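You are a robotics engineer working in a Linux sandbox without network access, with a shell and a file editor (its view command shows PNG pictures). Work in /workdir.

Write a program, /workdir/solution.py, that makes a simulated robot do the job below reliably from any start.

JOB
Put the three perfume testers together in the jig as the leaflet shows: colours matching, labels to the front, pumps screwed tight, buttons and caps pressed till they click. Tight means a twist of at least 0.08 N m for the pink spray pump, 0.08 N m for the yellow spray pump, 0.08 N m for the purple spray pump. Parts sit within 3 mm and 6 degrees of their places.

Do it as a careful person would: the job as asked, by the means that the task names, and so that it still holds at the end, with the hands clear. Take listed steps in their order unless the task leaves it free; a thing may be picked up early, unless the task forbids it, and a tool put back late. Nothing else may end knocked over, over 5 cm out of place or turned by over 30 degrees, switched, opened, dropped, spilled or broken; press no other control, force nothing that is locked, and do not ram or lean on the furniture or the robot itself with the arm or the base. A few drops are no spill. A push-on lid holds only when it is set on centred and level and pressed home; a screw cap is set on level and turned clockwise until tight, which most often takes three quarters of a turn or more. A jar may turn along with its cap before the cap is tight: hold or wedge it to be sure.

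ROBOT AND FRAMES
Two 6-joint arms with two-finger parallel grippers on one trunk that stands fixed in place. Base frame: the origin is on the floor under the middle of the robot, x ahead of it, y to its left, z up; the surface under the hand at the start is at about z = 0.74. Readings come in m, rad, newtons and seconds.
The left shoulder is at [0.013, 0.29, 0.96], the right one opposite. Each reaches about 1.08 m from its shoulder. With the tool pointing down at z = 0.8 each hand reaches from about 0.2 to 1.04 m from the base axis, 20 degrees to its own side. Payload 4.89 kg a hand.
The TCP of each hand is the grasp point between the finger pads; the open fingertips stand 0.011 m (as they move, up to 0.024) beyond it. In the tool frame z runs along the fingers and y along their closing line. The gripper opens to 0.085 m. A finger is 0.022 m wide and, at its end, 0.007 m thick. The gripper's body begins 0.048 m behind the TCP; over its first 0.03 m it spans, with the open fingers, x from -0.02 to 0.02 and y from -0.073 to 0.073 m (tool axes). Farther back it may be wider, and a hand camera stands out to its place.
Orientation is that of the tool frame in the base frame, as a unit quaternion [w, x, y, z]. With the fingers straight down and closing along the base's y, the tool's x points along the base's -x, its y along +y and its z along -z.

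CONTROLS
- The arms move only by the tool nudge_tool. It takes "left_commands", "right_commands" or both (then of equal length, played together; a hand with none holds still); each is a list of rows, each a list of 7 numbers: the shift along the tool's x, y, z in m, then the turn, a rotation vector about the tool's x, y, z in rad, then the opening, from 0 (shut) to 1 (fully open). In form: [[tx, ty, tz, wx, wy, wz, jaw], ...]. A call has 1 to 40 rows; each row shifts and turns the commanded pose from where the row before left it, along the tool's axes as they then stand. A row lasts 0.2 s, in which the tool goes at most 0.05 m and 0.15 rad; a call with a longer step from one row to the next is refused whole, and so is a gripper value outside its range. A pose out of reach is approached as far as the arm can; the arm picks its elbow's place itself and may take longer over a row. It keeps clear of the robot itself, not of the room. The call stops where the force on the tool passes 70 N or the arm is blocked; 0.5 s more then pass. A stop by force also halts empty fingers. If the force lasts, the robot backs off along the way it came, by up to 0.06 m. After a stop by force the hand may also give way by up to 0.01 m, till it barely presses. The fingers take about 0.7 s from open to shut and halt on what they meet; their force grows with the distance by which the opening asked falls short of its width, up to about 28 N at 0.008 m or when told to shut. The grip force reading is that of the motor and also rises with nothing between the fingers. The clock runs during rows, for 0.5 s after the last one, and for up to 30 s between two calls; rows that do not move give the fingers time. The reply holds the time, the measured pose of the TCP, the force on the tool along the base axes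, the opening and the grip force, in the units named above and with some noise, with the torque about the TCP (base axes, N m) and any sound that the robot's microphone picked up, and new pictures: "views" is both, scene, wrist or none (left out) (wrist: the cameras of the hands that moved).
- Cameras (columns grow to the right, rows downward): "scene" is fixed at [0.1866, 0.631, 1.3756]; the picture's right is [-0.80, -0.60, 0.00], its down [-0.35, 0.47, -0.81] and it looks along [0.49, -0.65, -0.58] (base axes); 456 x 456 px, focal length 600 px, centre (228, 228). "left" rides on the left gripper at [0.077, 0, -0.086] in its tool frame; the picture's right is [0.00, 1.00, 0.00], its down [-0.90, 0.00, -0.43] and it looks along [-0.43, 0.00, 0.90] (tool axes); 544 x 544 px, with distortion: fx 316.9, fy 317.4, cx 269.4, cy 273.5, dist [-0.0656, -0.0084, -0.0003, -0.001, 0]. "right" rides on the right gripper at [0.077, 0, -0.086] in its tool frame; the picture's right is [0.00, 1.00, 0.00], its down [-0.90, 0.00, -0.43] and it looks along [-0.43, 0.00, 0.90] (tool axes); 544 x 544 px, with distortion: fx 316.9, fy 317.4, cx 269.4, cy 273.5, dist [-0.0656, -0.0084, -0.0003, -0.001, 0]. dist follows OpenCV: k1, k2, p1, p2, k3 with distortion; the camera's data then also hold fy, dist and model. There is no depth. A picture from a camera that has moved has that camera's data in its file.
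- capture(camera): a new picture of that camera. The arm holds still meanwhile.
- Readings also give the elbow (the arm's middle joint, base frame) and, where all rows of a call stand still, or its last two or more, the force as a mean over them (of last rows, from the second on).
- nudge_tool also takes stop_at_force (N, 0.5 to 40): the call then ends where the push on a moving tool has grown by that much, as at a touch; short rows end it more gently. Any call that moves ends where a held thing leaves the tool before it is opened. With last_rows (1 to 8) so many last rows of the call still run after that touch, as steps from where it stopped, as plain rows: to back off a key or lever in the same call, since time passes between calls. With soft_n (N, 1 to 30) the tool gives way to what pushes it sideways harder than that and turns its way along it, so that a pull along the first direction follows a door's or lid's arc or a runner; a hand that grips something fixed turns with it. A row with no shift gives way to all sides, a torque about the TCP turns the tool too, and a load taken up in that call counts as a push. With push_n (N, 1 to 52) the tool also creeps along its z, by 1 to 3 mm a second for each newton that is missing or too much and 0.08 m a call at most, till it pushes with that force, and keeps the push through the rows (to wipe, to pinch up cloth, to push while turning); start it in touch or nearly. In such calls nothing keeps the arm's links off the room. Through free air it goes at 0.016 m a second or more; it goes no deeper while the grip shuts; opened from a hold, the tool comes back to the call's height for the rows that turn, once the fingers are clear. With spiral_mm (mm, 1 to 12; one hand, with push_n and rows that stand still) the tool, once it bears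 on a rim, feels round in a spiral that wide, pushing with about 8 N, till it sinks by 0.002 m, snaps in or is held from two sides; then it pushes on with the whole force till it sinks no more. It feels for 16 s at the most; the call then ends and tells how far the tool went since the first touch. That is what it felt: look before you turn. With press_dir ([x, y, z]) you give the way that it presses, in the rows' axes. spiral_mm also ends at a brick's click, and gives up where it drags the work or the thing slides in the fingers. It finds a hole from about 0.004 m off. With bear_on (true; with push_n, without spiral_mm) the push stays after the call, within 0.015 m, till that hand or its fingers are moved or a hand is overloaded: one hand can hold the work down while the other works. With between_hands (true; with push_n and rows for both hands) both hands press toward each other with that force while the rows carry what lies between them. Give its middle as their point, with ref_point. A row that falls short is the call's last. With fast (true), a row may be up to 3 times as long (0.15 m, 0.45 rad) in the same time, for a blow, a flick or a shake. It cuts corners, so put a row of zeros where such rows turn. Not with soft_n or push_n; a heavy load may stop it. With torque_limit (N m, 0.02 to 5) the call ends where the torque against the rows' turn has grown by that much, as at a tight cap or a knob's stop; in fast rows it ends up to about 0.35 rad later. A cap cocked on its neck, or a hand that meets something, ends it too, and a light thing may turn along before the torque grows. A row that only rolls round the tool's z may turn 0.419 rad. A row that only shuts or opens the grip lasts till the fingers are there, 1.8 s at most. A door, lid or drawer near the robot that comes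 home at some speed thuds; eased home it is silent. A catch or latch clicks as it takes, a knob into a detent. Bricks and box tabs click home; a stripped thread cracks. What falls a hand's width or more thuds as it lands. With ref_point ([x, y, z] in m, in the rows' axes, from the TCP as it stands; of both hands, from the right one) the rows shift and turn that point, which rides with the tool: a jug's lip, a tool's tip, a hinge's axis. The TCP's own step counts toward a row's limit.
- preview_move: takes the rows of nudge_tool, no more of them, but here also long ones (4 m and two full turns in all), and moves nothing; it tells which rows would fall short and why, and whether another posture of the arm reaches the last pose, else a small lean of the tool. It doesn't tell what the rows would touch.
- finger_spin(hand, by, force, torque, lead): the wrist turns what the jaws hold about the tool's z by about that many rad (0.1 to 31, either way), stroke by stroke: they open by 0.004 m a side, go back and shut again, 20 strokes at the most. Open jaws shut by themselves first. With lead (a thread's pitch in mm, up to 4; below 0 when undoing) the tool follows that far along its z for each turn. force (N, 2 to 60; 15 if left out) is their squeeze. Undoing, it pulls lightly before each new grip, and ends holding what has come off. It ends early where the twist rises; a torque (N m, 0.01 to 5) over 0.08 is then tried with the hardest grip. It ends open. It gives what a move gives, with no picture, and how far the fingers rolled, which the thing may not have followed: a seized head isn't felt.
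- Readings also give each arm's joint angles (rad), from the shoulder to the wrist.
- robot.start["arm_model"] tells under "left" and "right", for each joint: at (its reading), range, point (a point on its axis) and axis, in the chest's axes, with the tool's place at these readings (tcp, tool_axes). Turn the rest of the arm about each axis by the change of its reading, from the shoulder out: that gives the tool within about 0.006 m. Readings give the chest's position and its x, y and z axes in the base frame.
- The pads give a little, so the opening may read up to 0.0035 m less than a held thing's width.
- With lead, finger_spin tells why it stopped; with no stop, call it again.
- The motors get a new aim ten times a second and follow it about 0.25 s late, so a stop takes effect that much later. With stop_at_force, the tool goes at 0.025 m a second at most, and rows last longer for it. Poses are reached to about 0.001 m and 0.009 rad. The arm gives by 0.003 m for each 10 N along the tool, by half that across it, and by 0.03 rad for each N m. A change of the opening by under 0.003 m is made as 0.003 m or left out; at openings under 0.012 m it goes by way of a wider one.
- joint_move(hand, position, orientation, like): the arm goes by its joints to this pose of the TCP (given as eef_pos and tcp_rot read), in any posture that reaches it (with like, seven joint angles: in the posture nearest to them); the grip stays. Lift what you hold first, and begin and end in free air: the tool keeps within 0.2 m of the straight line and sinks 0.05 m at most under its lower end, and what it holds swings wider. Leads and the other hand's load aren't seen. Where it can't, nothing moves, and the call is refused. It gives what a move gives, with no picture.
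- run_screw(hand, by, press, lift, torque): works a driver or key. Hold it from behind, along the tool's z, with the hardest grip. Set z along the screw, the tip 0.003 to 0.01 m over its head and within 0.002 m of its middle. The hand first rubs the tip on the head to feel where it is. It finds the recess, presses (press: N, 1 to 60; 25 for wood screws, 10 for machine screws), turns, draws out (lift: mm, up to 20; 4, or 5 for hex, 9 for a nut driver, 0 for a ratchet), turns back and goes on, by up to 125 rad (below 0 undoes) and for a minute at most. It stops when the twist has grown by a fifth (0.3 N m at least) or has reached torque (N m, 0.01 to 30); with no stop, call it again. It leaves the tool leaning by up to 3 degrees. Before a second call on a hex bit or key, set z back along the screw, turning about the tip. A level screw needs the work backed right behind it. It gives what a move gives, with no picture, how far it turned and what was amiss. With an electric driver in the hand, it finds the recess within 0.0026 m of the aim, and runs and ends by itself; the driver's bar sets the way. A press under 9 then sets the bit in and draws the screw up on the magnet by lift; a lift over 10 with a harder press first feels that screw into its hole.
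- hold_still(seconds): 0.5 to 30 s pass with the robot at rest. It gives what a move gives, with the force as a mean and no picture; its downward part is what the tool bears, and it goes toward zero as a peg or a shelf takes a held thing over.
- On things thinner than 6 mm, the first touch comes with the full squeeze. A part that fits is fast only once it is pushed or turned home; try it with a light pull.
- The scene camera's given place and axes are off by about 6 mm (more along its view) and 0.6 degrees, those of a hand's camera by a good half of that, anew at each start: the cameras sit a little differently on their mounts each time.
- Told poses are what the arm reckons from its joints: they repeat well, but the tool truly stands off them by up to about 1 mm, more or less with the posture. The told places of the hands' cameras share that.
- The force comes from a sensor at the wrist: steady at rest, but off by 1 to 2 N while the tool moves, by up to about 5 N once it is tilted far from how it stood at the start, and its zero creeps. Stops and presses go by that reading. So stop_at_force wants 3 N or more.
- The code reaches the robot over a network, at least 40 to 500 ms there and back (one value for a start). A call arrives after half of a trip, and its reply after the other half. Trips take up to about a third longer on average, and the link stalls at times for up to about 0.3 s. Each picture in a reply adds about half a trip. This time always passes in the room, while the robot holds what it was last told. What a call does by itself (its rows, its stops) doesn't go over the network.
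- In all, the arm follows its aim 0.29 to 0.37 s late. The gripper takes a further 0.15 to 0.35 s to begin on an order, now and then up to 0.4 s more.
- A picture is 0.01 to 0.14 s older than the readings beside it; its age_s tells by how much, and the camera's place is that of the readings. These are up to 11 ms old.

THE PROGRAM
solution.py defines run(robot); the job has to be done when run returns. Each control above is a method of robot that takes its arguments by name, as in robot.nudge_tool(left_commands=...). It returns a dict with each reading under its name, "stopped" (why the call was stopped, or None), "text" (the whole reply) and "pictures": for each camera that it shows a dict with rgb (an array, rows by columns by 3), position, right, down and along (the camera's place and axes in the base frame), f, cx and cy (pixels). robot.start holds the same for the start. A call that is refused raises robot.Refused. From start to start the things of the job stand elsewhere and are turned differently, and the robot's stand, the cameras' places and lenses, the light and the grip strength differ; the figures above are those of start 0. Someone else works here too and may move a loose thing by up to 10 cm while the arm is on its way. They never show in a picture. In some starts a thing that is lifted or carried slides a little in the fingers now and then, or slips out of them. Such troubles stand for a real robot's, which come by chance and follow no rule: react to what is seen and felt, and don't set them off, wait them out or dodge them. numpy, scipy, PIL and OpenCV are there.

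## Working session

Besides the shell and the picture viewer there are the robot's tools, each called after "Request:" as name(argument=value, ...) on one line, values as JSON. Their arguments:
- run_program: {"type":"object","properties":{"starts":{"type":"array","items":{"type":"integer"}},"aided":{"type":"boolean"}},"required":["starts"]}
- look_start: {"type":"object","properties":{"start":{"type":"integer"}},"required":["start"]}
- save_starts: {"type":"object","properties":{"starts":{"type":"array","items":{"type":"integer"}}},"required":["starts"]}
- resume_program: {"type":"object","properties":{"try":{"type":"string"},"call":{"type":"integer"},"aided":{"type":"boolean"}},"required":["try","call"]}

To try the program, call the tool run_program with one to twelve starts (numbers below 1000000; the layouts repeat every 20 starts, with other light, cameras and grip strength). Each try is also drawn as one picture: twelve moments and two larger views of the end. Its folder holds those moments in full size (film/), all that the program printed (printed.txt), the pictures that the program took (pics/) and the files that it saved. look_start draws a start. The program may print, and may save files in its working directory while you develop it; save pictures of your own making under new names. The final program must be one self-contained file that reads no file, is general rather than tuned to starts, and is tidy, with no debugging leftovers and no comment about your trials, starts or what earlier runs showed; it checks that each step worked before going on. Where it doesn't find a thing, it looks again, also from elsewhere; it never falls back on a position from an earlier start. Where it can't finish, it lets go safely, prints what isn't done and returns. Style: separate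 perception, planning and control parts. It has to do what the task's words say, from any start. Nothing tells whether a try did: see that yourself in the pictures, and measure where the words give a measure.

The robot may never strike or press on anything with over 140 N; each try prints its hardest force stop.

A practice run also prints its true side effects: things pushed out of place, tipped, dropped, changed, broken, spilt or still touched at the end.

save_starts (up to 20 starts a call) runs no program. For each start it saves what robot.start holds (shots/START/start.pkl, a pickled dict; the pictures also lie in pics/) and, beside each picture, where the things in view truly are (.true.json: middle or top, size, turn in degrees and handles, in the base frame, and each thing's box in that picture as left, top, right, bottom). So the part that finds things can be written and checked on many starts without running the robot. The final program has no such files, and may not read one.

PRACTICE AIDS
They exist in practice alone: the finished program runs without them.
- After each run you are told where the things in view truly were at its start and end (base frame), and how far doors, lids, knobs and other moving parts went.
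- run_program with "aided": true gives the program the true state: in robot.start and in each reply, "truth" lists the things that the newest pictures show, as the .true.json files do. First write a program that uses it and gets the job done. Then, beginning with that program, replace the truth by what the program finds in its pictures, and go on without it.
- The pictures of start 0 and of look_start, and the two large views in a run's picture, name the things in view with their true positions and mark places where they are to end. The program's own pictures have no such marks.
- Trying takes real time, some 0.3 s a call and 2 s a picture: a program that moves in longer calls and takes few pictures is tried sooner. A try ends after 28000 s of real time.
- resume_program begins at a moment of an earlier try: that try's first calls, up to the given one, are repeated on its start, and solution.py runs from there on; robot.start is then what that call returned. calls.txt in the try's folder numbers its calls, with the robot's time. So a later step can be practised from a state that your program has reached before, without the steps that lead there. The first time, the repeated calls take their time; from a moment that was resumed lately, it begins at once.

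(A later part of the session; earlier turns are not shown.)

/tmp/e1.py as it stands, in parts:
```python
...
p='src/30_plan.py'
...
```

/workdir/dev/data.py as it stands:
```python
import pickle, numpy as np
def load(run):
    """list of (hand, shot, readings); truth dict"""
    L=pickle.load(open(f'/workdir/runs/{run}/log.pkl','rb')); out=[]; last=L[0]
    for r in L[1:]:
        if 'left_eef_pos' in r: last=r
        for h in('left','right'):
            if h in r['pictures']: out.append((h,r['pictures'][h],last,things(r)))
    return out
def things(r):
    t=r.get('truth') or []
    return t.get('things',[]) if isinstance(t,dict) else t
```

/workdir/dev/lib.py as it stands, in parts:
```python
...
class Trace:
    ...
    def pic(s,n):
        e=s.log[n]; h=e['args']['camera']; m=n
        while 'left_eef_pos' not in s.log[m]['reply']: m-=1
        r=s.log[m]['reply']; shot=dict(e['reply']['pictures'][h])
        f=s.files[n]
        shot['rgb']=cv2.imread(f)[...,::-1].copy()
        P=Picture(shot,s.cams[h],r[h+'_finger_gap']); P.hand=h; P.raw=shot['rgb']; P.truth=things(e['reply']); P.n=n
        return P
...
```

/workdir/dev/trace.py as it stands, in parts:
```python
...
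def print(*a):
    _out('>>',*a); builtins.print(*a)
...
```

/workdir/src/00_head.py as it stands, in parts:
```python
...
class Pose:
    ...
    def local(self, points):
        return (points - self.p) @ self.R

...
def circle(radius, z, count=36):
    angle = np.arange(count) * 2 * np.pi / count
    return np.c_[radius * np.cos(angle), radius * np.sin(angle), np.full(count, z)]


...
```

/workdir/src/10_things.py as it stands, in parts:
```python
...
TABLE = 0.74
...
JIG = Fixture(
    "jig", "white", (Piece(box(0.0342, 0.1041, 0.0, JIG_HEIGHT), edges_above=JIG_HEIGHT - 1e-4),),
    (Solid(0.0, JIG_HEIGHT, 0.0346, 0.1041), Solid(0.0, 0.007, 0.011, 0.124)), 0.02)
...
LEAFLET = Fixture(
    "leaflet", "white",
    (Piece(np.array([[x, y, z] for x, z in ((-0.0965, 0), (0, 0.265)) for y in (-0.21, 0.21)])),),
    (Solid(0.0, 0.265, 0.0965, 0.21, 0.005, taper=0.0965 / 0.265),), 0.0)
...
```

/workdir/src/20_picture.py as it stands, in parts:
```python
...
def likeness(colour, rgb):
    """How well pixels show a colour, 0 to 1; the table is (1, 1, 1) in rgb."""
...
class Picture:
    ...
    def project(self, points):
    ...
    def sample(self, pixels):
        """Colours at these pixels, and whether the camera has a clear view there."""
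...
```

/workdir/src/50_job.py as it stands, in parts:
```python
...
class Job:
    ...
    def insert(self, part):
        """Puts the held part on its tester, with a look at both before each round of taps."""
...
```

```bash
cd /workdir && sed -n '1,50p' runs/017_start45/out.txt | cut -c1-200; echo ......; grep -n -A22 'grasp purple button' runs/017_start43/out.txt | cut -c1-260 | head -70
```

```text
[70 91s] jig [0.6998 0.0498 0.74  ] -0.0005
[70 91s] pump block [ 0.7984 -0.1008  0.74  ] 0.0954
[70 91s] leaflet [1.0363 0.0689 0.74  ] -0.0591
[70 91s] seat left [ 0.5277  4.1368 -1.1828] [0.329  3.4192 5.0689]
[70 91s] seat right [ 0.0491 -1.023   1.0825] [-1.7832  4.6684  1.7269]
[70 91s]    bottle of the pink tester [0.825 0.074 0.74 ] err [-0.3 -0.1  0. ] tilt 0/0 dyaw -91
[70 91s]    bottle of the yellow tester [0.939 0.351 0.74 ] err [-0.4  0.3  0. ] tilt 0/0 dyaw -89
[70 91s]    bottle of the purple tester [0.58  0.204 0.74 ] err [0.8 0.1 0. ] tilt 0/0 dyaw -90
[70 91s]    pump of the pink tester [ 0.799 -0.101  0.802] err [ 0.6 -0.6  0. ] tilt 0/0
[70 91s]    pump of the yellow tester [ 0.804 -0.159  0.802] err [-0.3 -0.8  0. ] tilt 0/0
[70 91s]    pump of the purple tester [ 0.793 -0.043  0.802] err [ 0.  -0.8  0. ] tilt 0/0
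[70 91s]    button of the pink tester [ 0.67  -0.198  0.74 ] err [ 0.  -0.5  0. ] tilt 0/0
[70 91s]    button of the yellow tester [ 0.636 -0.028  0.74 ] err [ 0.5 -0.8  0. ] tilt 0/0
[70 91s]    button of the purple tester [ 0.592 -0.193  0.74 ] err [ 0.3 -0.6  0. ] tilt 0/0
[70 91s]    cap of the pink tester [0.765 0.239 0.74 ] err [-0.1 -0.2  0.5] tilt 0/0
[70 91s]    cap of the yellow tester [0.568 0.269 0.756] err [ 0.4 -0.2  0.5] tilt 90/90 dyaw 180
[70 91s]    cap of the purple tester [0.665 0.264 0.756] err [-0.3 -1.2  0.5] tilt 90/90 dyaw 180
[70 91s] grasp pink bottle left [ 0.8247  0.0739  0.792  -0.132   0.    ] 0.06 True
[73 98s] hover pink bottle err [0.3 0.4 0. ] tilt 0/0 dyaw -0
[75 99s] hover pink bottle err [0.2 0.6 0. ] tilt 0/0 dyaw -0
[79 104s] last pink bottle err [0.3 0.2 0. ] tilt 0/0 dyaw -0
[81 105s] shut pink bottle [[ 0.3 -0.1 52.2] 0.1 err [ 0.3  0.4 -0. ] tilt 0/0 dyaw -0]
[83 107s] held pink bottle [[ 0.3 -0.1 52.2] 0.1 err [ 0.8  0.5 -0.1] tilt 0/0 dyaw 0] False
[86 112s] held pink bottle [[ 0.3 -0.  52.2] 0.1 err [ 0.3 -0.4  0.1] tilt 0/0 dyaw 1] False
[86 112s] sight pink bottle [0. 0. 0.]
[90 117s] touch pink bottle -0.0001 False
[93 120s] done pink bottle err [-0.2 -1.2  0. ] tilt 0/0 dyaw 1
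[96 124s] front pink bottle [0.6224 0.     0.     0.    ]
[96 124s] label yellow bottle [0. 0. 0. 0.] False
[99 127s] label yellow bottle [-0.8463  0.      0.      0.    ] False
[102 131s] label yellow bottle [-0.8463  0.      0.     -0.8458] False
[102 131s] label yellow bottle [-0.8463  0.      0.     -0.8458] False
[102 131s] label yellow bottle [-0.8463  0.      0.     -0.8458] False
[102 131s] >> bottle of the yellow tester: its label was not seen
[111 148s] refound yellow bottle err [-0.2  0.2  0. ] tilt 0/0 dyaw -90
[111 148s] label yellow bottle [-0.7612  0.      0.      0.    ] False
[114 156s] label yellow bottle [-0.7612  0.      0.     -0.8454] False
[114 156s] label yellow bottle [-0.7612  0.      0.     -0.8454] False
[114 156s] label yellow bottle [-0.7612  0.      0.     -0.8454] False
[117 160s] label yellow bottle [-0.8966  0.      0.     -0.8454] False
[117 160s] >> bottle of the yellow tester: its label was not seen
[126 175s] refound yellow bottle err [-0.   0.2  0. ] tilt 0/0 dyaw -90
[126 175s] label yellow bottle [-0.7604  0.      0.      0.    ] False
[129 183s] label yellow bottle [-0.7604  0.      0.     -0.8454] False
[129 183s] label yellow bottle [-0.7604  0.      0.     -0.8454] False
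[129 183s] label yellow bottle [-0.7604  0.      0.     -0.8454] False
[132 187s] label yellow bottle [-0.8962  0.      0.     -0.8454] False
[132 187s] >> bottle of the yellow tester: its label was not seen
[141 202s] refound yellow bottle err [-0.2  0.2  0. ] tilt 0/0 dyaw -90
[141 202s] label yellow bottle [-0.7605  0.      0.      0.    ] False
......
118:[303 571s] grasp purple button right [ 1.078  -0.4975  0.7685 -2.8798  0.6   ] 0.035 True
119-[305 578s]    ! nudge_tool stopped in row 34 (right hand): the force on the tool passed its limit at 70 N (the readings are from after the stop); the commanded pose is now the measured one
120-[305 578s] >> button of the purple tester: stopped in row 34 (right hand): the force on the tool passed its limit at 70 N (the readings are from after the stop); the commanded pose is now the measured one
121:[305 578s] grasp purple button right [ 1.0775 -0.4925  0.7679  2.618   0.7   ] 0.035 True
122-[309 590s] >> button of the purple tester: it is not where it was
123-[309 590s] refound purple button None
124-[347 637s] refound purple button err [-0.  -0.5  0. ] tilt 0/0
125-[350 642s] relief purple button [None, np.float64(0.09006227374076842)]
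126:[350 642s] grasp purple button right [ 0.645  -0.0275  0.7665  2.3562  0.    ] 0.035 True
127-[353 648s] hover purple button err [-0.2 -0.3  0. ] tilt 0/0
128-[355 649s] hover purple button err [-0.3  0.2  0. ] tilt 0/0
129-[359 654s] last purple button err [-0.3  0.   0. ] tilt 0/0
130-[361 655s] shut purple button [[ 0.1  0.3 26.3] 0.2 err [-0.5 -0.1 -0.5] tilt 0/0]
131-[363 657s] held purple button [[ 0.1  0.1 26.3] 0.2 err [-0.6  0.4 -1. ] tilt 1/1] False
132-[366 662s] held purple button [[ 0.1  0.2 26.3] 0.2 err [ 0.2 -0.2 -1. ] tilt 0/0] False
133-[366 662s] sight purple button [-0.0002  0.0001  0.    ]
134-[368 665s] touch purple button -0.0003 True
135-[371 668s] done purple button err [ 0.  -0.1  0. ] tilt 0/0
136-[379 686s] relief pink cap [np.float64(0.9161178588867187), np.float64(0.14143736600875856)]
137-[379 686s] grasp pink cap left [ 0.5676  0.3621  0.7685 -0.1849  0.79  ] 0.053 True
138-[382 689s] hover pink cap err [1.1 0.1 0.5] tilt 90/90 dyaw 180
139-[384 690s] hover pink cap err [ 0.8 -0.2  0.5] tilt 90/90 dyaw 180
140-[388 695s] last pink cap err [ 1.1 -0.1  0.5] tilt 90/90 dyaw 180
141-[390 697s] shut pink cap [[16.3  0.4 34. ] -44.6 err [ 0.1 -0.  -0.5] tilt 90/90 dyaw 76]
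142-[392 699s] held pink cap [[16.3  0.4 34. ] -44.6 err [ 1.8  0.2 -0.1] tilt 90/90 dyaw 75] False
143-[395 703s] held pink cap [[16.3  0.3 34. ] -44.6 err [-0.4  0.6 -0.5] tilt 0/0] False
144-[395 703s] sight pink cap [-0.0004  0.0004  0.    ]
145-[398 708s] touch pink cap 0.0014 False
146-[399 709s] push pink cap 0.0 True
147-[402 713s] done pink cap err [-0.1  0.2 -0.5] tilt 0/0
148-[408 724s] relief yellow cap [np.float64(0.7886590838432312), np.float64(0.08224812507629392)]
```

```bash
cd /workdir && grep -A200 'grasp pink cap' runs/017_start46/out.txt | cut -c1-200 | awk '!/touch/ || n++<14' | head -70; echo .....; grep -A200 'grasp yellow button' runs/017_start50/out.txt | cut -c1-200 | head -130; cat dev/lib.py
```

```text
[293 616s] grasp pink cap left [ 0.4794  0.0814  0.7769 -0.5236  0.    ] 0.053 True
[298 625s] >> cap of the pink tester: it is not where it was
[307 641s] refound pink cap err [ 0.9 -0.6  0.5] tilt 0/0
[316 659s] refound pink cap err [ 0.2 -0.6  0.5] tilt 0/0
[319 664s] relief pink cap [None, np.float64(0.016299850186333058)]
[319 664s] grasp pink cap left [0.4052 0.1274 0.7769 0.     0.    ] 0.053 True
[322 667s] hover pink cap err [ 0.2 -0.7  0.5] tilt 0/0
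[324 669s] hover pink cap err [ 0.1 -0.7  0.5] tilt 0/0
[328 675s] last pink cap err [-0.1 -0.5  0.5] tilt 0/0
[330 678s] shut pink cap [[ 0.4 -0.7 37.4] -0.1 err [-0.1 -0.2 -0.3] tilt 0/0]
[332 680s] held pink cap [[-1.1 -1.3 52. ] -9.0 err [ 4.1 -1.3 -5.3] tilt 9/2] True
[335 685s] held pink cap [[-1.1 -1.3 52. ] -9.0 err [ 4.  -3.7 -4.1] tilt 0/9] False
[335 685s] sight pink cap [-0.0002 -0.0001  0.    ]
[343 696s] touch pink cap 0.0117 False
[344 698s] push pink cap 0.0104 False
[347 700s] held pink cap [[-3.7 -0.8 53.1] -6.9 err [ 5.7 -4.7 -5.6] tilt 2/14] True
[350 703s] held pink cap [[-3.7 -0.8 53.1] -6.9 err [ 5.2 -4.1 -6.5] tilt 0/12] False
[350 703s] sight pink cap [-0.0002 -0.0001  0.    ]
[352 707s] touch pink cap 0.0102 False
[353 709s] push pink cap 0.0097 False
[356 711s] held pink cap [[-6.8 -0.9 53.2] -1.8 err [ 5.6 -4.7 -7.4] tilt 5/16] True
[359 713s] held pink cap [[-6.8 -1.  53.2] -1.8 err [ 5.5 -4.5 -7.9] tilt 0/11] False
[359 713s] sight pink cap [-0.0001 -0.0001  0.    ]
[361 718s] touch pink cap 0.0086 False
[362 720s] push pink cap 0.0073 False
[363 722s] push pink cap -0.0018 False
[366 724s] held pink cap [[-11.1  -0.8  44.3] 8.6 err [ 6.6 -4.6 -8.1] tilt 10/19] True
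[369 727s] held pink cap [[-11.1  -0.8  44.3] 8.6 err [ 4.8 -3.5 -8.8] tilt 0/9] False
[369 727s] sight pink cap [ 0.     -0.0001  0.    ]
[371 731s] touch pink cap 0.0074 False
[372 733s] push pink cap 0.0063 False
[373 735s] push pink cap 0.0022 False
[376 737s] held pink cap [[-15.1  -1.   40.8] 19.2 err [  6.   -5.1 -12.7] tilt 10/19] True
[379 740s] held pink cap [[-15.1  -1.   40.8] 19.2 err [  4.9  -4.1 -13.7] tilt 0/9] False
[379 740s] sight pink cap [0. 0. 0.]
[382 746s] touch pink cap 0.0032 False
[383 747s] push pink cap 0.0021 False
[384 749s] push pink cap -0.0006 False
[384 749s] >> cap of the pink tester: it would not go in
[387 754s] held pink cap [[-25.   -0.7  30.3] 47.0 err [  8.8  -6.4 -11.4] tilt 27/17] True
[390 758s] held pink cap [[-25.   -0.8  30.3] 47.0 err [  3.   -3.3 -15.5] tilt 0/10] False
[405 784s] refound pink cap err [ 0.1 -1.1  0.5] tilt 0/0
[408 790s] relief pink cap [None, np.float64(0.011276038736104964)]
[408 790s] grasp pink cap left [ 0.4651  0.1179  0.7769 -1.0472  0.    ] 0.053 True
[411 794s] hover pink cap err [-0.1 -1.   0.5] tilt 0/0
[413 796s] hover pink cap err [-0.1 -1.   0.5] tilt 0/0
[418 803s] last pink cap err [-0.5 -0.6  0.5] tilt 0/0
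[420 805s] shut pink cap [[ 0.4 -0.7 37.1] -0.1 err [-0.5 -0.6 -1. ] tilt 0/0]
[422 808s] held pink cap [[ 0.4 -0.7 37.1] -0.1 err [-0.  -1.4 -0.7] tilt 0/0] False
[425 812s] held pink cap [[ 0.4 -0.8 37.1] -0.1 err [ 0.2 -1.6 -0.8] tilt 0/0] False
[425 812s] sight pink cap [-0.     -0.0003  0.    ]
[432 823s] touch pink cap 0.0006 False
[433 824s] push pink cap -0.0011 True
[436 828s] done pink cap err [ 0.4 -1.1 -0.5] tilt 0/0
[442 841s] relief yellow cap [np.float64(0.1425379848480225), np.float64(0.73725527882576)]
[442 841s] grasp yellow cap left [ 0.498   0.3106  0.7685 -1.5041  0.79  ] 0.053 True
[445 850s] hover yellow cap err [-0.  -1.7  0.5] tilt 90/90 dyaw -180
[447 852s] hover yellow cap err [-0.3 -1.7  0.5] tilt 90/90 dyaw -180
[451 858s] last yellow cap err [-0.4 -1.7  0.5] tilt 90/90 dyaw -180
[453 860s] shut yellow cap [[16.8 -0.9 33.7] -44.5 err [-1.4 -0.5  0.5] tilt 90/90 dyaw -90]
[455 863s] held yellow cap [[16.8 -0.9 33.7] -44.5 err [-0.3 -1.5 -0.3] tilt 90/90 dyaw -107] False
[458 869s] held yellow cap [[16.8 -1.3 33.7] -44.5 err [-2.2 -1.  -0.5] tilt 1/2] False
[458 869s] sight yellow cap [-0.0005  0.0001  0.    ]
[460 874s] touch yellow cap 0.0158 False
[462 877s] touch yellow cap 0.0177 False
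[464 880s] touch yellow cap 0.0017 False
[465 882s] push yellow cap -0.0002 True
[468 886s] done yellow cap err [-0.2 -1.7 -0.5] tilt 0/0
[474 897s] relief purple cap [np.float64(0.8996357321739197), np.float64(0.13875713586807253)]
[474 897s] grasp purple cap right [0.5927 0.0645 0.7685 2.857  0.79  ] 0.053 True
.....
[274 546s] grasp yellow button right [ 0.7861 -0.2789  0.7665 -0.      0.    ] 0.035 True
[278 551s] hover yellow button err [0.2 0.4 0. ] tilt 0/0
[280 552s] hover yellow button err [0.2 0.2 0. ] tilt 0/0
[284 557s] last yellow button err [0.3 0.1 0. ] tilt 0/0
[286 559s] shut yellow button [[-0.2  0.2 26.4] -0.1 err [-0.7  0.5 -0. ] tilt 0/0]
[288 561s] held yellow button [[-0.2 -0.1 26.3] 9.6 err [-1.2  0.2  1. ] tilt 9/0] True
[291 565s] held yellow button [[-0.2 -0.  26.3] 9.6 err [-1.2 -0.   1.2] tilt 0/10] False
[291 565s] sight yellow button [0.     0.0001 0.    ]
[293 568s] touch yellow button 0.0014 False
[294 569s] push yellow button 0.0014 False
[295 570s] push yellow button 0.0012 False
[298 572s] held yellow button [[-0.2  0.1 26.3] 9.6 err [-0.9  0.   0.6] tilt 0/10] False
[298 572s] sight yellow button [-0.      0.0001  0.    ]
[300 575s] touch yellow button 0.0002 False
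[301 576s] push yellow button 0.0002 False
[302 578s] push yellow button -0.0002 False
[305 580s] held yellow button [[-3.5  0.  19.1] 61.7 err [-1.8 -0.1  3.3] tilt 52/9] True
[305 580s] >> button of the yellow tester: it can't be placed as it is held
[308 587s] held yellow button [[-3.5 -0.4 19.1] 61.7 err [2.7 1.8 1.6] tilt 90/29] False
[325 614s] refound yellow button err [0.1 0.3 0. ] tilt 0/0
[328 619s] relief yellow button [None, np.float64(0.027378418445587138)]
[328 619s] grasp yellow button right [ 0.6391 -0.3607  0.7665 -0.5236  0.    ] 0.035 True
[331 622s] hover yellow button err [0.3 0.1 0. ] tilt 0/0
[333 623s] hover yellow button err [0.3 0.1 0. ] tilt 0/0
[337 628s] last yellow button err [0.2 0.3 0. ] tilt 0/0
[339 630s] shut yellow button [[ 0.3  0.3 26.3] -0.1 err [ 0.3  0.6 -0. ] tilt 0/0]
[341 632s] held yellow button [[ 0.3  0.3 26.3] -0.1 err [ 0.2  0.4 -0.4] tilt 0/0] False
[344 636s] held yellow button [[ 0.3  0.1 26.3] -0.1 err [-0.6  0.5  0.3] tilt 0/0] False
[344 636s] sight yellow button [-0.0001  0.      0.    ]
[352 645s] touch yellow button -0.0 True
[355 648s] done yellow button err [-0.6  1.   0. ] tilt 0/0
[355 648s] grasp purple button right [ 0.6996 -0.1957  0.7665  0.2618  0.    ] 0.035 True
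[358 651s] hover purple button err [-0.2  0.7  0. ] tilt 0/0
[360 652s] hover purple button err [-0.3  0.8  0. ] tilt 0/0
[364 658s] last purple button err [-0.3  0.7  0. ] tilt 0/0
[366 659s] shut purple button [[ 0.3  0.1 26.8] -0.4 err [-0.5  0.3  0.1] tilt 0/0]
[368 662s] held purple button [[ 0.3  0.1 26.8] -0.4 err [-0.7  0.2 -0.2] tilt 1/1] False
[371 664s] held purple button [[ 0.3  0.1 26.8] -0.4 err [-0.7  0.3 -0.2] tilt 0/0] False
[371 664s] sight purple button [ 0.     -0.0001  0.    ]
[379 673s] touch purple button -0.0001 True
[382 676s] done purple button err [-0.5  0.8  0. ] tilt 0/0
[390 691s] relief pink cap [np.float64(0.7638027143478394), np.float64(0.12933411002159112)]
[390 691s] grasp pink cap left [0.7734 0.2544 0.7685 2.2041 0.79  ] 0.053 True
[393 695s] hover pink cap err [-0.7  0.5  0.5] tilt 90/90 dyaw 180
[395 696s] hover pink cap err [-0.7  0.3  0.5] tilt 90/90 dyaw 180
[399 701s] last pink cap err [-0.7  0.3  0.5] tilt 90/90 dyaw 180
[401 703s] shut pink cap [[17.   0.8 33.8] -45.0 err [-0.7 -0.3 -0.5] tilt 90/90 dyaw 79]
[403 705s] held pink cap [[17.   0.8 33.8] -45.0 err [-1.3  0.8 -0.4] tilt 90/90 dyaw 79] False
[406 712s] held pink cap [[17.   0.6 33.8] -45.0 err [-1.1  1.  -0.6] tilt 0/0] False
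[406 712s] sight pink cap [-0.0004  0.0003  0.    ]
[408 716s] touch pink cap 0.0009 False
[409 717s] push pink cap -0.0002 True
[412 721s] done pink cap err [-0.9  0.3  0.5] tilt 0/0
[418 732s] relief yellow cap [np.float64(0.9257170796394347), np.float64(0.09395737767219542)]
[418 732s] grasp yellow cap left [0.8853 0.2586 0.7685 1.4337 0.79  ] 0.053 True
[421 736s] hover yellow cap err [-0.2  1.5  0.5] tilt 90/90 dyaw -180
[423 737s] hover yellow cap err [-0.3  1.4  0.5] tilt 90/90 dyaw -180
[427 742s] last yellow cap err [-0.4  1.4  0.5] tilt 90/90 dyaw -180
[429 744s] shut yellow cap [[16.2  0.7 33.7] -44.6 err [-0.1  0.1 -0.5] tilt 90/90 dyaw -84]
[431 746s] held yellow cap [[17.2  1.  30.3] -67.0 err [-1.   1.6 -0. ] tilt 112/113 dyaw -6] True
[431 746s] >> cap of the yellow tester: it can't be placed as it is held
[434 752s] held yellow cap [[17.2  1.2 30.3] -67.0 err [-0.7  2.   1.2] tilt 90/91 dyaw -74] False
[447 772s] refound yellow cap err [-1.   0.8  0.5] tilt 90/90 dyaw 90
[453 782s] relief yellow cap [np.float64(0.6939503252506255), np.float64(0.16506494760513302)]
[453 782s] grasp yellow cap left [ 0.7855  0.2337  0.7674 -0.0224  0.    ] 0.053 False
[456 786s] hover yellow cap err [-0.8  1.3  0.5] tilt 90/90 dyaw 90
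[458 787s] hover yellow cap err [-0.7  1.2  0.5] tilt 90/90 dyaw 90
[462 792s] last yellow cap err [-1.1  1.2  0.5] tilt 90/90 dyaw 90
[464 794s] shut yellow cap [[25.9  0.8 11.1] -90.2 err [-0.4  0.7  0.5] tilt 90/90 dyaw 91]
[466 796s] held yellow cap [[25.9  0.8 11.1] -90.2 err [-1.1  1.2  0. ] tilt 90/90 dyaw 90] False
[469 799s] held yellow cap [[25.9  0.8 11.1] -90.2 err [-0.6  1.5 -0.4] tilt 90/90 dyaw 91] False
[483 820s] refound yellow cap err [ 0.1  1.  -0.5] tilt 90/90 dyaw -90
[489 830s] relief yellow cap [np.float64(0.14404816150665278), np.float64(1.0191682171821594)]
[489 830s] grasp yellow cap left [ 0.7917  0.24    0.7688 -0.0026  0.6   ] 0.053 True
[492 837s] hover yellow cap err [-0.   1.2 -0.5] tilt 90/90 dyaw 90
[494 839s] hover yellow cap err [ 0.1  1.1 -0.5] tilt 90/90 dyaw 90
[498 844s] last yellow cap err [-0.2  1.1 -0.5] tilt 90/90 dyaw 90
[500 846s] shut yellow cap [[18.5  0.9 27.8] -55.7 err [-1.1  0.9 -0.5] tilt 90/91 dyaw 87]
[502 848s] held yellow cap [[18.5  0.9 27.8] -55.7 err [0.  1.1 0.1] tilt 90/91 dyaw 87] False
[505 853s] held yellow cap [[19.3  0.9 25.9] -64.5 err [ 0.2  1.2 -1.3] tilt 9/4] True
[505 853s] >> cap of the yellow tester: it can't be placed as it is held
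[508 858s] held yellow cap [[19.3  0.9 25.9] -64.5 err [ 0.   1.7 -1.8] tilt 90/85 dyaw 106] False
[527 883s] refound yellow cap err [-0.5  1.   0.5] tilt 90/90 dyaw -90
[533 894s] relief yellow cap [np.float64(0.1504892897605895), np.float64(1.0440209484100342)]
[533 894s] grasp yellow cap left [ 0.7322  0.2399  0.7688 -0.0061  0.6   ] 0.053 True
[536 901s] hover yellow cap err [-0.7  1.2  0.5] tilt 90/90 dyaw 89
[538 903s] hover yellow cap err [-0.5  1.3  0.5] tilt 90/90 dyaw 90
[542 908s] last yellow cap err [-0.5  1.4  0.5] tilt 90/90 dyaw 89
[544 910s] shut yellow cap [[19.   1.  28.2] -55.4 err [-0.   1.6  0.5] tilt 90/90 dyaw 89]
[546 912s] held yellow cap [[19.   1.2 28.2] -55.4 err [-0.4  1.7  0.3] tilt 90/90 dyaw 90] False
[549 916s] held yellow cap [[19.   1.3 28.2] -55.4 err [-1.3  1.1 -0.9] tilt 0/0] False
[549 916s] sight yellow cap [-0.0006  0.0003  0.    ]
[552 922s] touch yellow cap 0.0009 False
[553 923s] push yellow cap -0.0002 True
[556 927s] done yellow cap err [-1.1  1.2 -0.5] tilt 0/0
[562 940s] relief purple cap [np.float64(0.9141942048072815), np.float64(0.1410127544403077)]
[562 940s] grasp purple cap left [0.6867 0.0819 0.7676 0.5759 0.88  ] 0.042 True
[565 946s] hover purple cap err [-0.2  1.7  0.5] tilt 90/90 dyaw 179
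[567 947s] hover purple cap err [0.  1.6 0.5] tilt 90/90 dyaw 179
[571 952s] last purple cap err [-0.3  1.8  0.5] tilt 90/90 dyaw 179
[573 954s] shut purple cap [[15.5  1.  36.7] -39.7 err [-0.6  0.8 -0.5] tilt 90/90 dyaw 87]
[575 956s] held purple cap [[15.5  0.9 36.7] -39.7 err [-0.5  1.4  0.1] tilt 90/90 dyaw 86] False
[578 960s] held purple cap [[15.5  0.9 36.7] -39.7 err [-1.2  1.4 -1.1] tilt 0/0] False
[578 960s] sight purple cap [-0.0002  0.0004  0.    ]
[584 968s] touch purple cap 0.001 False
[585 970s] push purple cap -0.0003 True
[588 974s] done purple cap err [-0.7  1.3 -0.5] tilt 0/0
[590 979s] >> All three testers are together.
[590 979s] cpu 17
import sys,glob,os; sys.path[:0]=['/workdir/dev','/workdir']
for f in sorted(glob.glob('/workdir/src/*.py')): exec(compile(open(f).read(),f,'exec'))
from data import *; from mont import mont
np.set_printoptions(precision=4, suppress=True, linewidth=170)
def q2R(q): return Rotation.from_quat([q[1],q[2],q[3],q[0]]).as_matrix()
def pics(run):
    cams={}; out=[]
    for h,p,r,T in load(run):
        cams.setdefault(h,Camera()).learn_mount(Pose(np.array(r[h+'_eef_pos']),q2R(r[h+'_tcp_rot'])),p)
        P=Picture(p,cams[h],r[h+'_finger_gap']); P.hand=h; P.raw=p['rgb']; P.truth=T; out.append(P)
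    return out
COL={'table':(60,30,0),'white':(255,255,255),'wood':(0,80,140),'yellow':(0,255,255),'pink':(60,60,255),'purple':(255,0,150)}
def classes(P):
    im=sum(likeness(c,P.rgb)[...,None]*np.array(v) for c,v in COL.items())
    im[P.clear<1]=(0,90,0); return np.clip(im,0,255).astype(np.uint8)
class Trace:
    def __init__(s,run):
        s.run=run; d=pickle.load(open(f'/workdir/runs/{run}/trace.pkl','rb')); s.log={e['n']:e for e in d['log']}; s.notes=d['notes']
        s.cams={h:Camera() for h in HANDS}; s.fix={}
        for h in HANDS: s.cams[h].mount=Pose(*d['mounts'][h]) if 'mounts' in d else s.mount0(h)
        for n in s.notes:
            if n[1]=='survey':
                s.survey_n=n[0]; s.fix={f:Pose(*n[2][f.name]) for f in (JIG,BLOCK,LEAFLET) if f.name in n[2]}
                for h,(p,R,t) in n[3].items(): c=s.cams[h]; c.seat=Pose(p,R); c.table_tint=t; c.calibrated=True
        s.shots=[n for n,e in s.log.items() if e['call']=='capture']
        fs=sorted((f for f in glob.glob(f'/workdir/runs/{run}/pics/*.png') if '/000_' not in f),key=lambda f:int(os.path.basename(f).split('_')[0])); s.files=dict(zip(s.shots,fs))
    def mount0(s,h):
        n=[n for n,e in s.log.items() if e['call']=='capture' and e['args']['camera']==h][0]; r=s.log[n-1]['reply']
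        return Pose(np.array(r[h+'_eef_pos']),q2R(r[h+'_tcp_rot'])).inverse()@told_pose(s.log[n]['reply']['pictures'][h])
    def pic(s,n):
        e=s.log[n]; h=e['args']['camera']; m=n
        while 'left_eef_pos' not in s.log[m]['reply']: m-=1
        r=s.log[m]['reply']; shot=dict(e['reply']['pictures'][h])
        f=s.files[n]
        shot['rgb']=cv2.imread(f)[...,::-1].copy()
        P=Picture(shot,s.cams[h],r[h+'_finger_gap']); P.hand=h; P.raw=shot['rgb']; P.truth=things(e['reply']); P.n=n
        return P
    def recal(s):
        cal=[s.pic(n) for n in s.shots if n<=s.survey_n]; js=[]
        for h in HANDS:
            c=s.cams[h]; c.seat=Pose(np.zeros(3),np.eye(3)); c.calibrated=False; V=[p for p in cal if p.hand==h]; [p.refresh() for p in V]
            js.append(calibrate(c,V,s.fix[JIG])); c.calibrated=True
        s.fix[JIG]=upright(*(js[0].p+js[1].p)/2,(js[0].yaw+js[1].yaw)/2); return s
    def world(s):
        W=World(); W.fixtures=dict(s.fix); return W
KIND={k.name:k for k in KINDS}
def crop(P,pieces,col,pose,S=60,z=3,cls=False,txt=''):
    c=P.project(pose(pieces[0].vertices.mean(0))); im=cv2.getRectSubPix(classes(P) if cls else P.raw[...,::-1].copy(),(2*S+1,2*S+1),(float(c[0]),float(c[1])))
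    im=cv2.resize(im,None,fx=z,fy=z,interpolation=cv2.INTER_CUBIC)
    for pc in pieces:
        e=find_edges(P,pc,col,pose,3)
        for u,s,f,o in zip(P.project(e.points),e.seen,e.found,e.offsets):
            cv2.circle(im,tuple(int(round(x)) for x in (u-c+S+.5)*z-.5),1,(0,255,0) if f and abs(o)<1.5 else (0,0,255) if s else (255,0,0),-1)
    cv2.putText(im,str(txt),(3,14),0,.5,(255,255,255))
    return im
```

```bash
cd /workdir && sed -n '1,22p' runs/017_start43/out.txt | cut -c1-200; grep -n -E 'moved|refound|>>' runs/017_start43/out.txt | cut -c1-150; cat > /tmp/v1.py <<'EOF'
import sys; sys.path.insert(0,'/workdir/dev')
from lib import *
T=Trace('017_start43')
ims=[]
for n in T.shots:
    if n>T.survey_n: break
    P=T.pic(n); u=P.project(np.array([[1.09,-0.49,0.747]]))[0]
    if 0<u[0]<544 and 0<u[1]<544:
        im=P.raw[...,::-1].copy(); cv2.circle(im,tuple(int(x) for x in u),14,(0,0,255),1); cv2.putText(im,str(n),(3,14),0,.5,(255,255,255)); ims.append(im)
n=[n for n in T.shots if n>305][0]; ims.append(T.pic(n).raw[...,::-1].copy())
print(len(ims)); cv2.imwrite('/tmp/a.png',np.hstack(ims[-3:]))
for k in (304,305): print(T.log[k]['call'],T.log[k]['reply']['text'][:900])
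EOF
python3 /tmp/v1.py
```

```text
[70 93s] jig [0.6002 0.0998 0.74  ] 0.0005
[70 93s] pump block [ 0.6788 -0.1619  0.74  ] -0.1841
[70 93s] leaflet [0.9071 0.0531 0.74  ] -0.1491
[70 93s] seat left [-2.3755  1.1427  0.7684] [-4.7111  2.6225  0.3838]
[70 93s] seat right [-1.0848 -0.8823 -3.2473] [-1.2079 -1.1133  5.0166]
[70 93s]    bottle of the pink tester [0.741 0.356 0.74 ] err [0.9 0.5 0. ] tilt 0/0 dyaw -180
[70 93s]    bottle of the yellow tester [0.729 0.019 0.74 ] err [0.9 0.  0. ] tilt 0/0 dyaw 89
[70 93s]    bottle of the purple tester [0.524 0.274 0.74 ] err [0.8 0.1 0. ] tilt 0/0 dyaw -91
[70 93s]    pump of the pink tester [ 0.679 -0.162  0.802] err [ 0.8 -0.   0. ] tilt 0/0
[70 93s]    pump of the yellow tester [ 0.668 -0.219  0.802] err [ 0.3 -0.1  0. ] tilt 0/0
[70 93s]    pump of the purple tester [ 0.689 -0.105  0.802] err [0.2 0.1 0. ] tilt 0/0
[70 93s]    button of the pink tester [ 0.532 -0.07   0.74 ] err [0.6 0.2 0. ] tilt 0/0
[70 93s]    button of the yellow tester [ 0.5   -0.189  0.74 ] err [ 0.8 -0.3  0. ] tilt 0/0
[70 93s]    button of the purple tester [ 1.084 -0.496  0.74 ] err [ 438.6 -469.     0. ] tilt 0/0
[70 93s]    cap of the pink tester [0.534 0.368 0.756] err [-0.2 -0.3  0.5] tilt 90/90 dyaw 179
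[70 93s]    cap of the yellow tester [0.554 0.434 0.756] err [ 0.7 -0.2  0.5] tilt 90/90 dyaw 180
[70 93s]    cap of the purple tester [0.708 0.258 0.756] err [0.8 0.1 0.5] tilt 90/90 dyaw 180
[70 93s] label pink bottle [-0.7186 -0.8293  0.      0.    ] False
[73 99s] >> bottle of the pink tester: it is not where it was
[82 114s] refound pink bottle err [ 0.5 -0.3  0. ] tilt 0/0 dyaw -179
[91 130s] refound pink bottle err [ 0.6 -0.3  0. ] tilt 0/0 dyaw -90
[91 130s] label pink bottle [0. 0. 0. 0.] False
19:[73 99s] >> bottle of the pink tester: it is not where it was
20:[82 114s] refound pink bottle err [ 0.5 -0.3  0. ] tilt 0/0 dyaw -179
21:[91 130s] refound pink bottle err [ 0.6 -0.3  0. ] tilt 0/0 dyaw -90
120:[305 578s] >> button of the purple tester: stopped in row 34 (right hand): the force on the tool passed its limit at 70 N (the readings are from a
122:[309 590s] >> button of the purple tester: it is not where it was
123:[309 590s] refound purple button None
124:[347 637s] refound purple button err [-0.  -0.5  0. ] tilt 0/0
168:[463 792s] refound purple cap err [ 0.6 -0.3 -0.5] tilt 90/90 dyaw -90
188:[512 858s] >> All three testers are together.
5
preview_move every row is in reach
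nudge_tool time_s: 578.3
left_eef_pos: [0.4512, 0.4807, 1.0411]
left_tcp_rot: [0.0, 0.002, 1.0, 0.0]
left_wrist_force: [0.5, -0.4, -0.5]
left_ft_torque: [0.07, 0.09, -0.03]
left_finger_gap: 0.0852
left_finger_force: 0.1
left_joint angles: [-0.497, -0.26, 0.0, 2.056, 1.796, 1.573, -0.501]
left_elbow: [-0.0329, 0.3618, 1.3708]
right_eef_pos: [1.0714, -0.4963, 0.8361]
right_tcp_rot: [-0.048, 0.947, 0.132, 0.288]
right_wrist_force: [1.6, -1.5, -0.9]
right_ft_torque: [0.23, 0.11, 0.08]
right_finger_gap: 0.0348
right_finger_force: 0.0
right_joint angles: [-0.283, 1.304, 0.0, 0.483, 2.299, 1.257, 2.663]
right_elbow: [0.4558, -0.528, 1.072]
right joints allow a turn about the tool's z of: [0.349, -5.585]
chest position: [-0.0004, 0.0002, 0.96]
chest axes: [[1.0, 0.0001, 0.0003], [-0.0001, 1.0, -0.0001], [-0.0003, 0.0001, 1.0]]
stops so far: 1, the hardest at 70 N
stopped in row 34 (right hand): the force o
```

View /tmp/a.png

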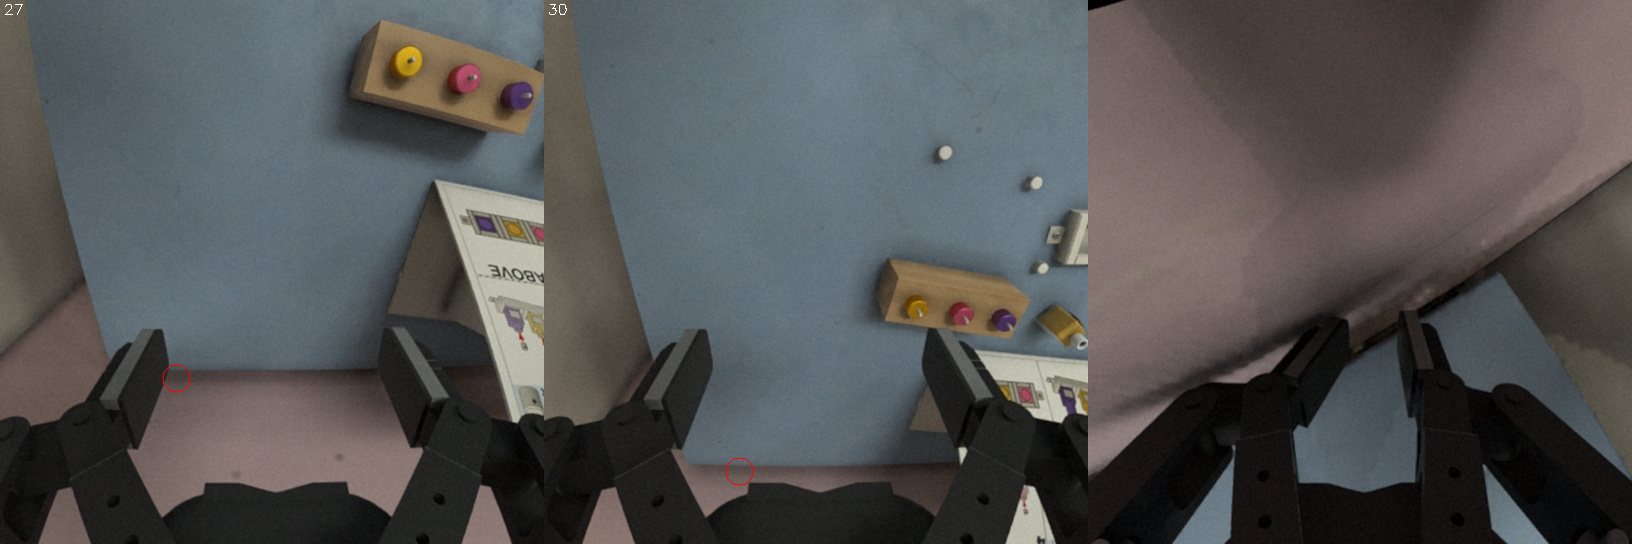

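```bash
cd /workdir && cat > dev/t_table.py <<'EOF'
import sys; sys.path.insert(0,'/workdir/dev')
from lib import *
runs=sorted(os.path.basename(os.path.dirname(f)) for f in glob.glob('/workdir/runs/01[4567]_*/trace.pkl'))
ims=[]; seen=set()
for run in runs:
    k=int(run.split('start')[1])%20
    if k in seen: continue
    T=Trace(run)
    if not T.fix: continue
    seen.add(k)
    cell=.005; grid=np.stack(np.mgrid[0.1:1.5:cell,-0.9:0.9:cell],-1); pts=np.dstack([grid,np.full(grid.shape[:2],TABLE)])
    acc=np.zeros(grid.shape[:2]+(3,)); w=np.zeros(grid.shape[:2]); bare=w.copy()
    for n in T.shots[:8]:
        P=T.pic(n); rgb,clear=P.sample(P.project(pts)); clear&=P.eye.local(pts)[...,2]>0.05
        acc+=rgb*clear[...,None]; w+=clear; bare=np.maximum(bare,clear*likeness('table',rgb))
    im=np.clip(acc/np.maximum(w,1)[...,None]*120,0,255).astype(np.uint8)[::-1,::-1,::-1].copy()
    rows=(bare>.5).sum(1); far=grid[np.nonzero(rows>20)[0].max(),0,0]; near=grid[np.nonzero(rows>20)[0].min(),0,0]
    cols=(bare>.5).sum(0); ys=grid[0,np.nonzero(cols>20)[0],1]
    print(run,'jig',T.fix[JIG].p[:2].round(3),'leaf',T.fix[LEAFLET].p[:2].round(3),round(T.fix[LEAFLET].yaw,2),'x',round(near,3),round(far,3),'y',ys.min().round(3),ys.max().round(3))
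    cv2.putText(im,run,(3,14),0,.5,(255,255,255)); ims.append(im)
while len(ims)%5: ims.append(0*ims[0])
cv2.imwrite('/tmp/a.png',np.vstack([np.hstack(ims[i:i+5]) for i in range(0,len(ims),5)]))
EOF
python3 dev/t_table.py
```

```text
014_start21 jig [ 0.699 -0.05 ] leaf [ 0.988 -0.035] -0.07 x 0.335 1.175 y -0.74 0.645
014_start22 jig [ 0.65 -0.  ] leaf [ 0.973 -0.023] -0.09 x 0.33 1.125 y -0.695 0.695
014_start23 jig [0.6 0.1] leaf [0.91  0.054] -0.14 x 0.33 1.075 y -0.595 0.795
014_start24 jig [ 0.75 -0.  ] leaf [1.077 0.089] 0.04 x 0.37 1.225 y -0.695 0.695
014_start25 jig [0.7  0.05] leaf [1.033 0.068] -0.03 x 0.335 1.175 y -0.645 0.745
014_start26 jig [ 0.6 -0.1] leaf [ 0.896 -0.159] -0.01 x 0.335 1.075 y -0.78 0.595
014_start27 jig [0.6  0.05] leaf [0.916 0.077] -0.11 x 0.335 1.075 y -0.645 0.745
014_start28 jig [0.599 0.05 ] leaf [0.918 0.165] -0.02 x 0.34 1.075 y -0.645 0.745
015_start29 jig [ 0.65 -0.1 ] leaf [ 0.96  -0.007] 0.2 x 0.34 1.125 y -0.755 0.595
015_start30 jig [ 0.75 -0.05] leaf [ 1.048 -0.09 ] 0.07 x 0.37 1.225 y -0.745 0.645
015_start31 jig [ 0.7 -0. ] leaf [1.039 0.047] 0.04 x 0.335 1.175 y -0.695 0.695
015_start32 jig [ 0.6 -0. ] leaf [ 0.925 -0.119] 0.11 x 0.34 1.075 y -0.695 0.695
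015_start33 jig [0.649 0.1  ] leaf [0.966 0.113] 0.03 x 0.34 1.125 y -0.595 0.795
015_start34 jig [0.6   0.051] leaf [ 0.893 -0.066] -0.06 x 0.33 1.075 y -0.645 0.745
016_start35 jig [0.6 0.1] leaf [ 0.906 -0.008] -0.04 x 0.34 1.075 y -0.595 0.795
016_start36 jig [0.65 0.1 ] leaf [0.958 0.035] -0.02 x 0.335 1.125 y -0.595 0.795
016_start37 jig [0.6  0.05] leaf [0.932 0.078] 0.09 x 0.335 1.075 y -0.645 0.745
016_start38 jig [ 0.6 -0. ] leaf [ 0.894 -0.003] 0.0 x 0.335 1.075 y -0.695 0.695
016_start39 jig [0.6 0. ] leaf [0.888 0.088] -0.19 x 0.33 1.075 y -0.695 0.695
017_start40 jig [0.65  0.001] leaf [ 0.979 -0.099] 0.02 x 0.335 1.125 y -0.695 0.695
```

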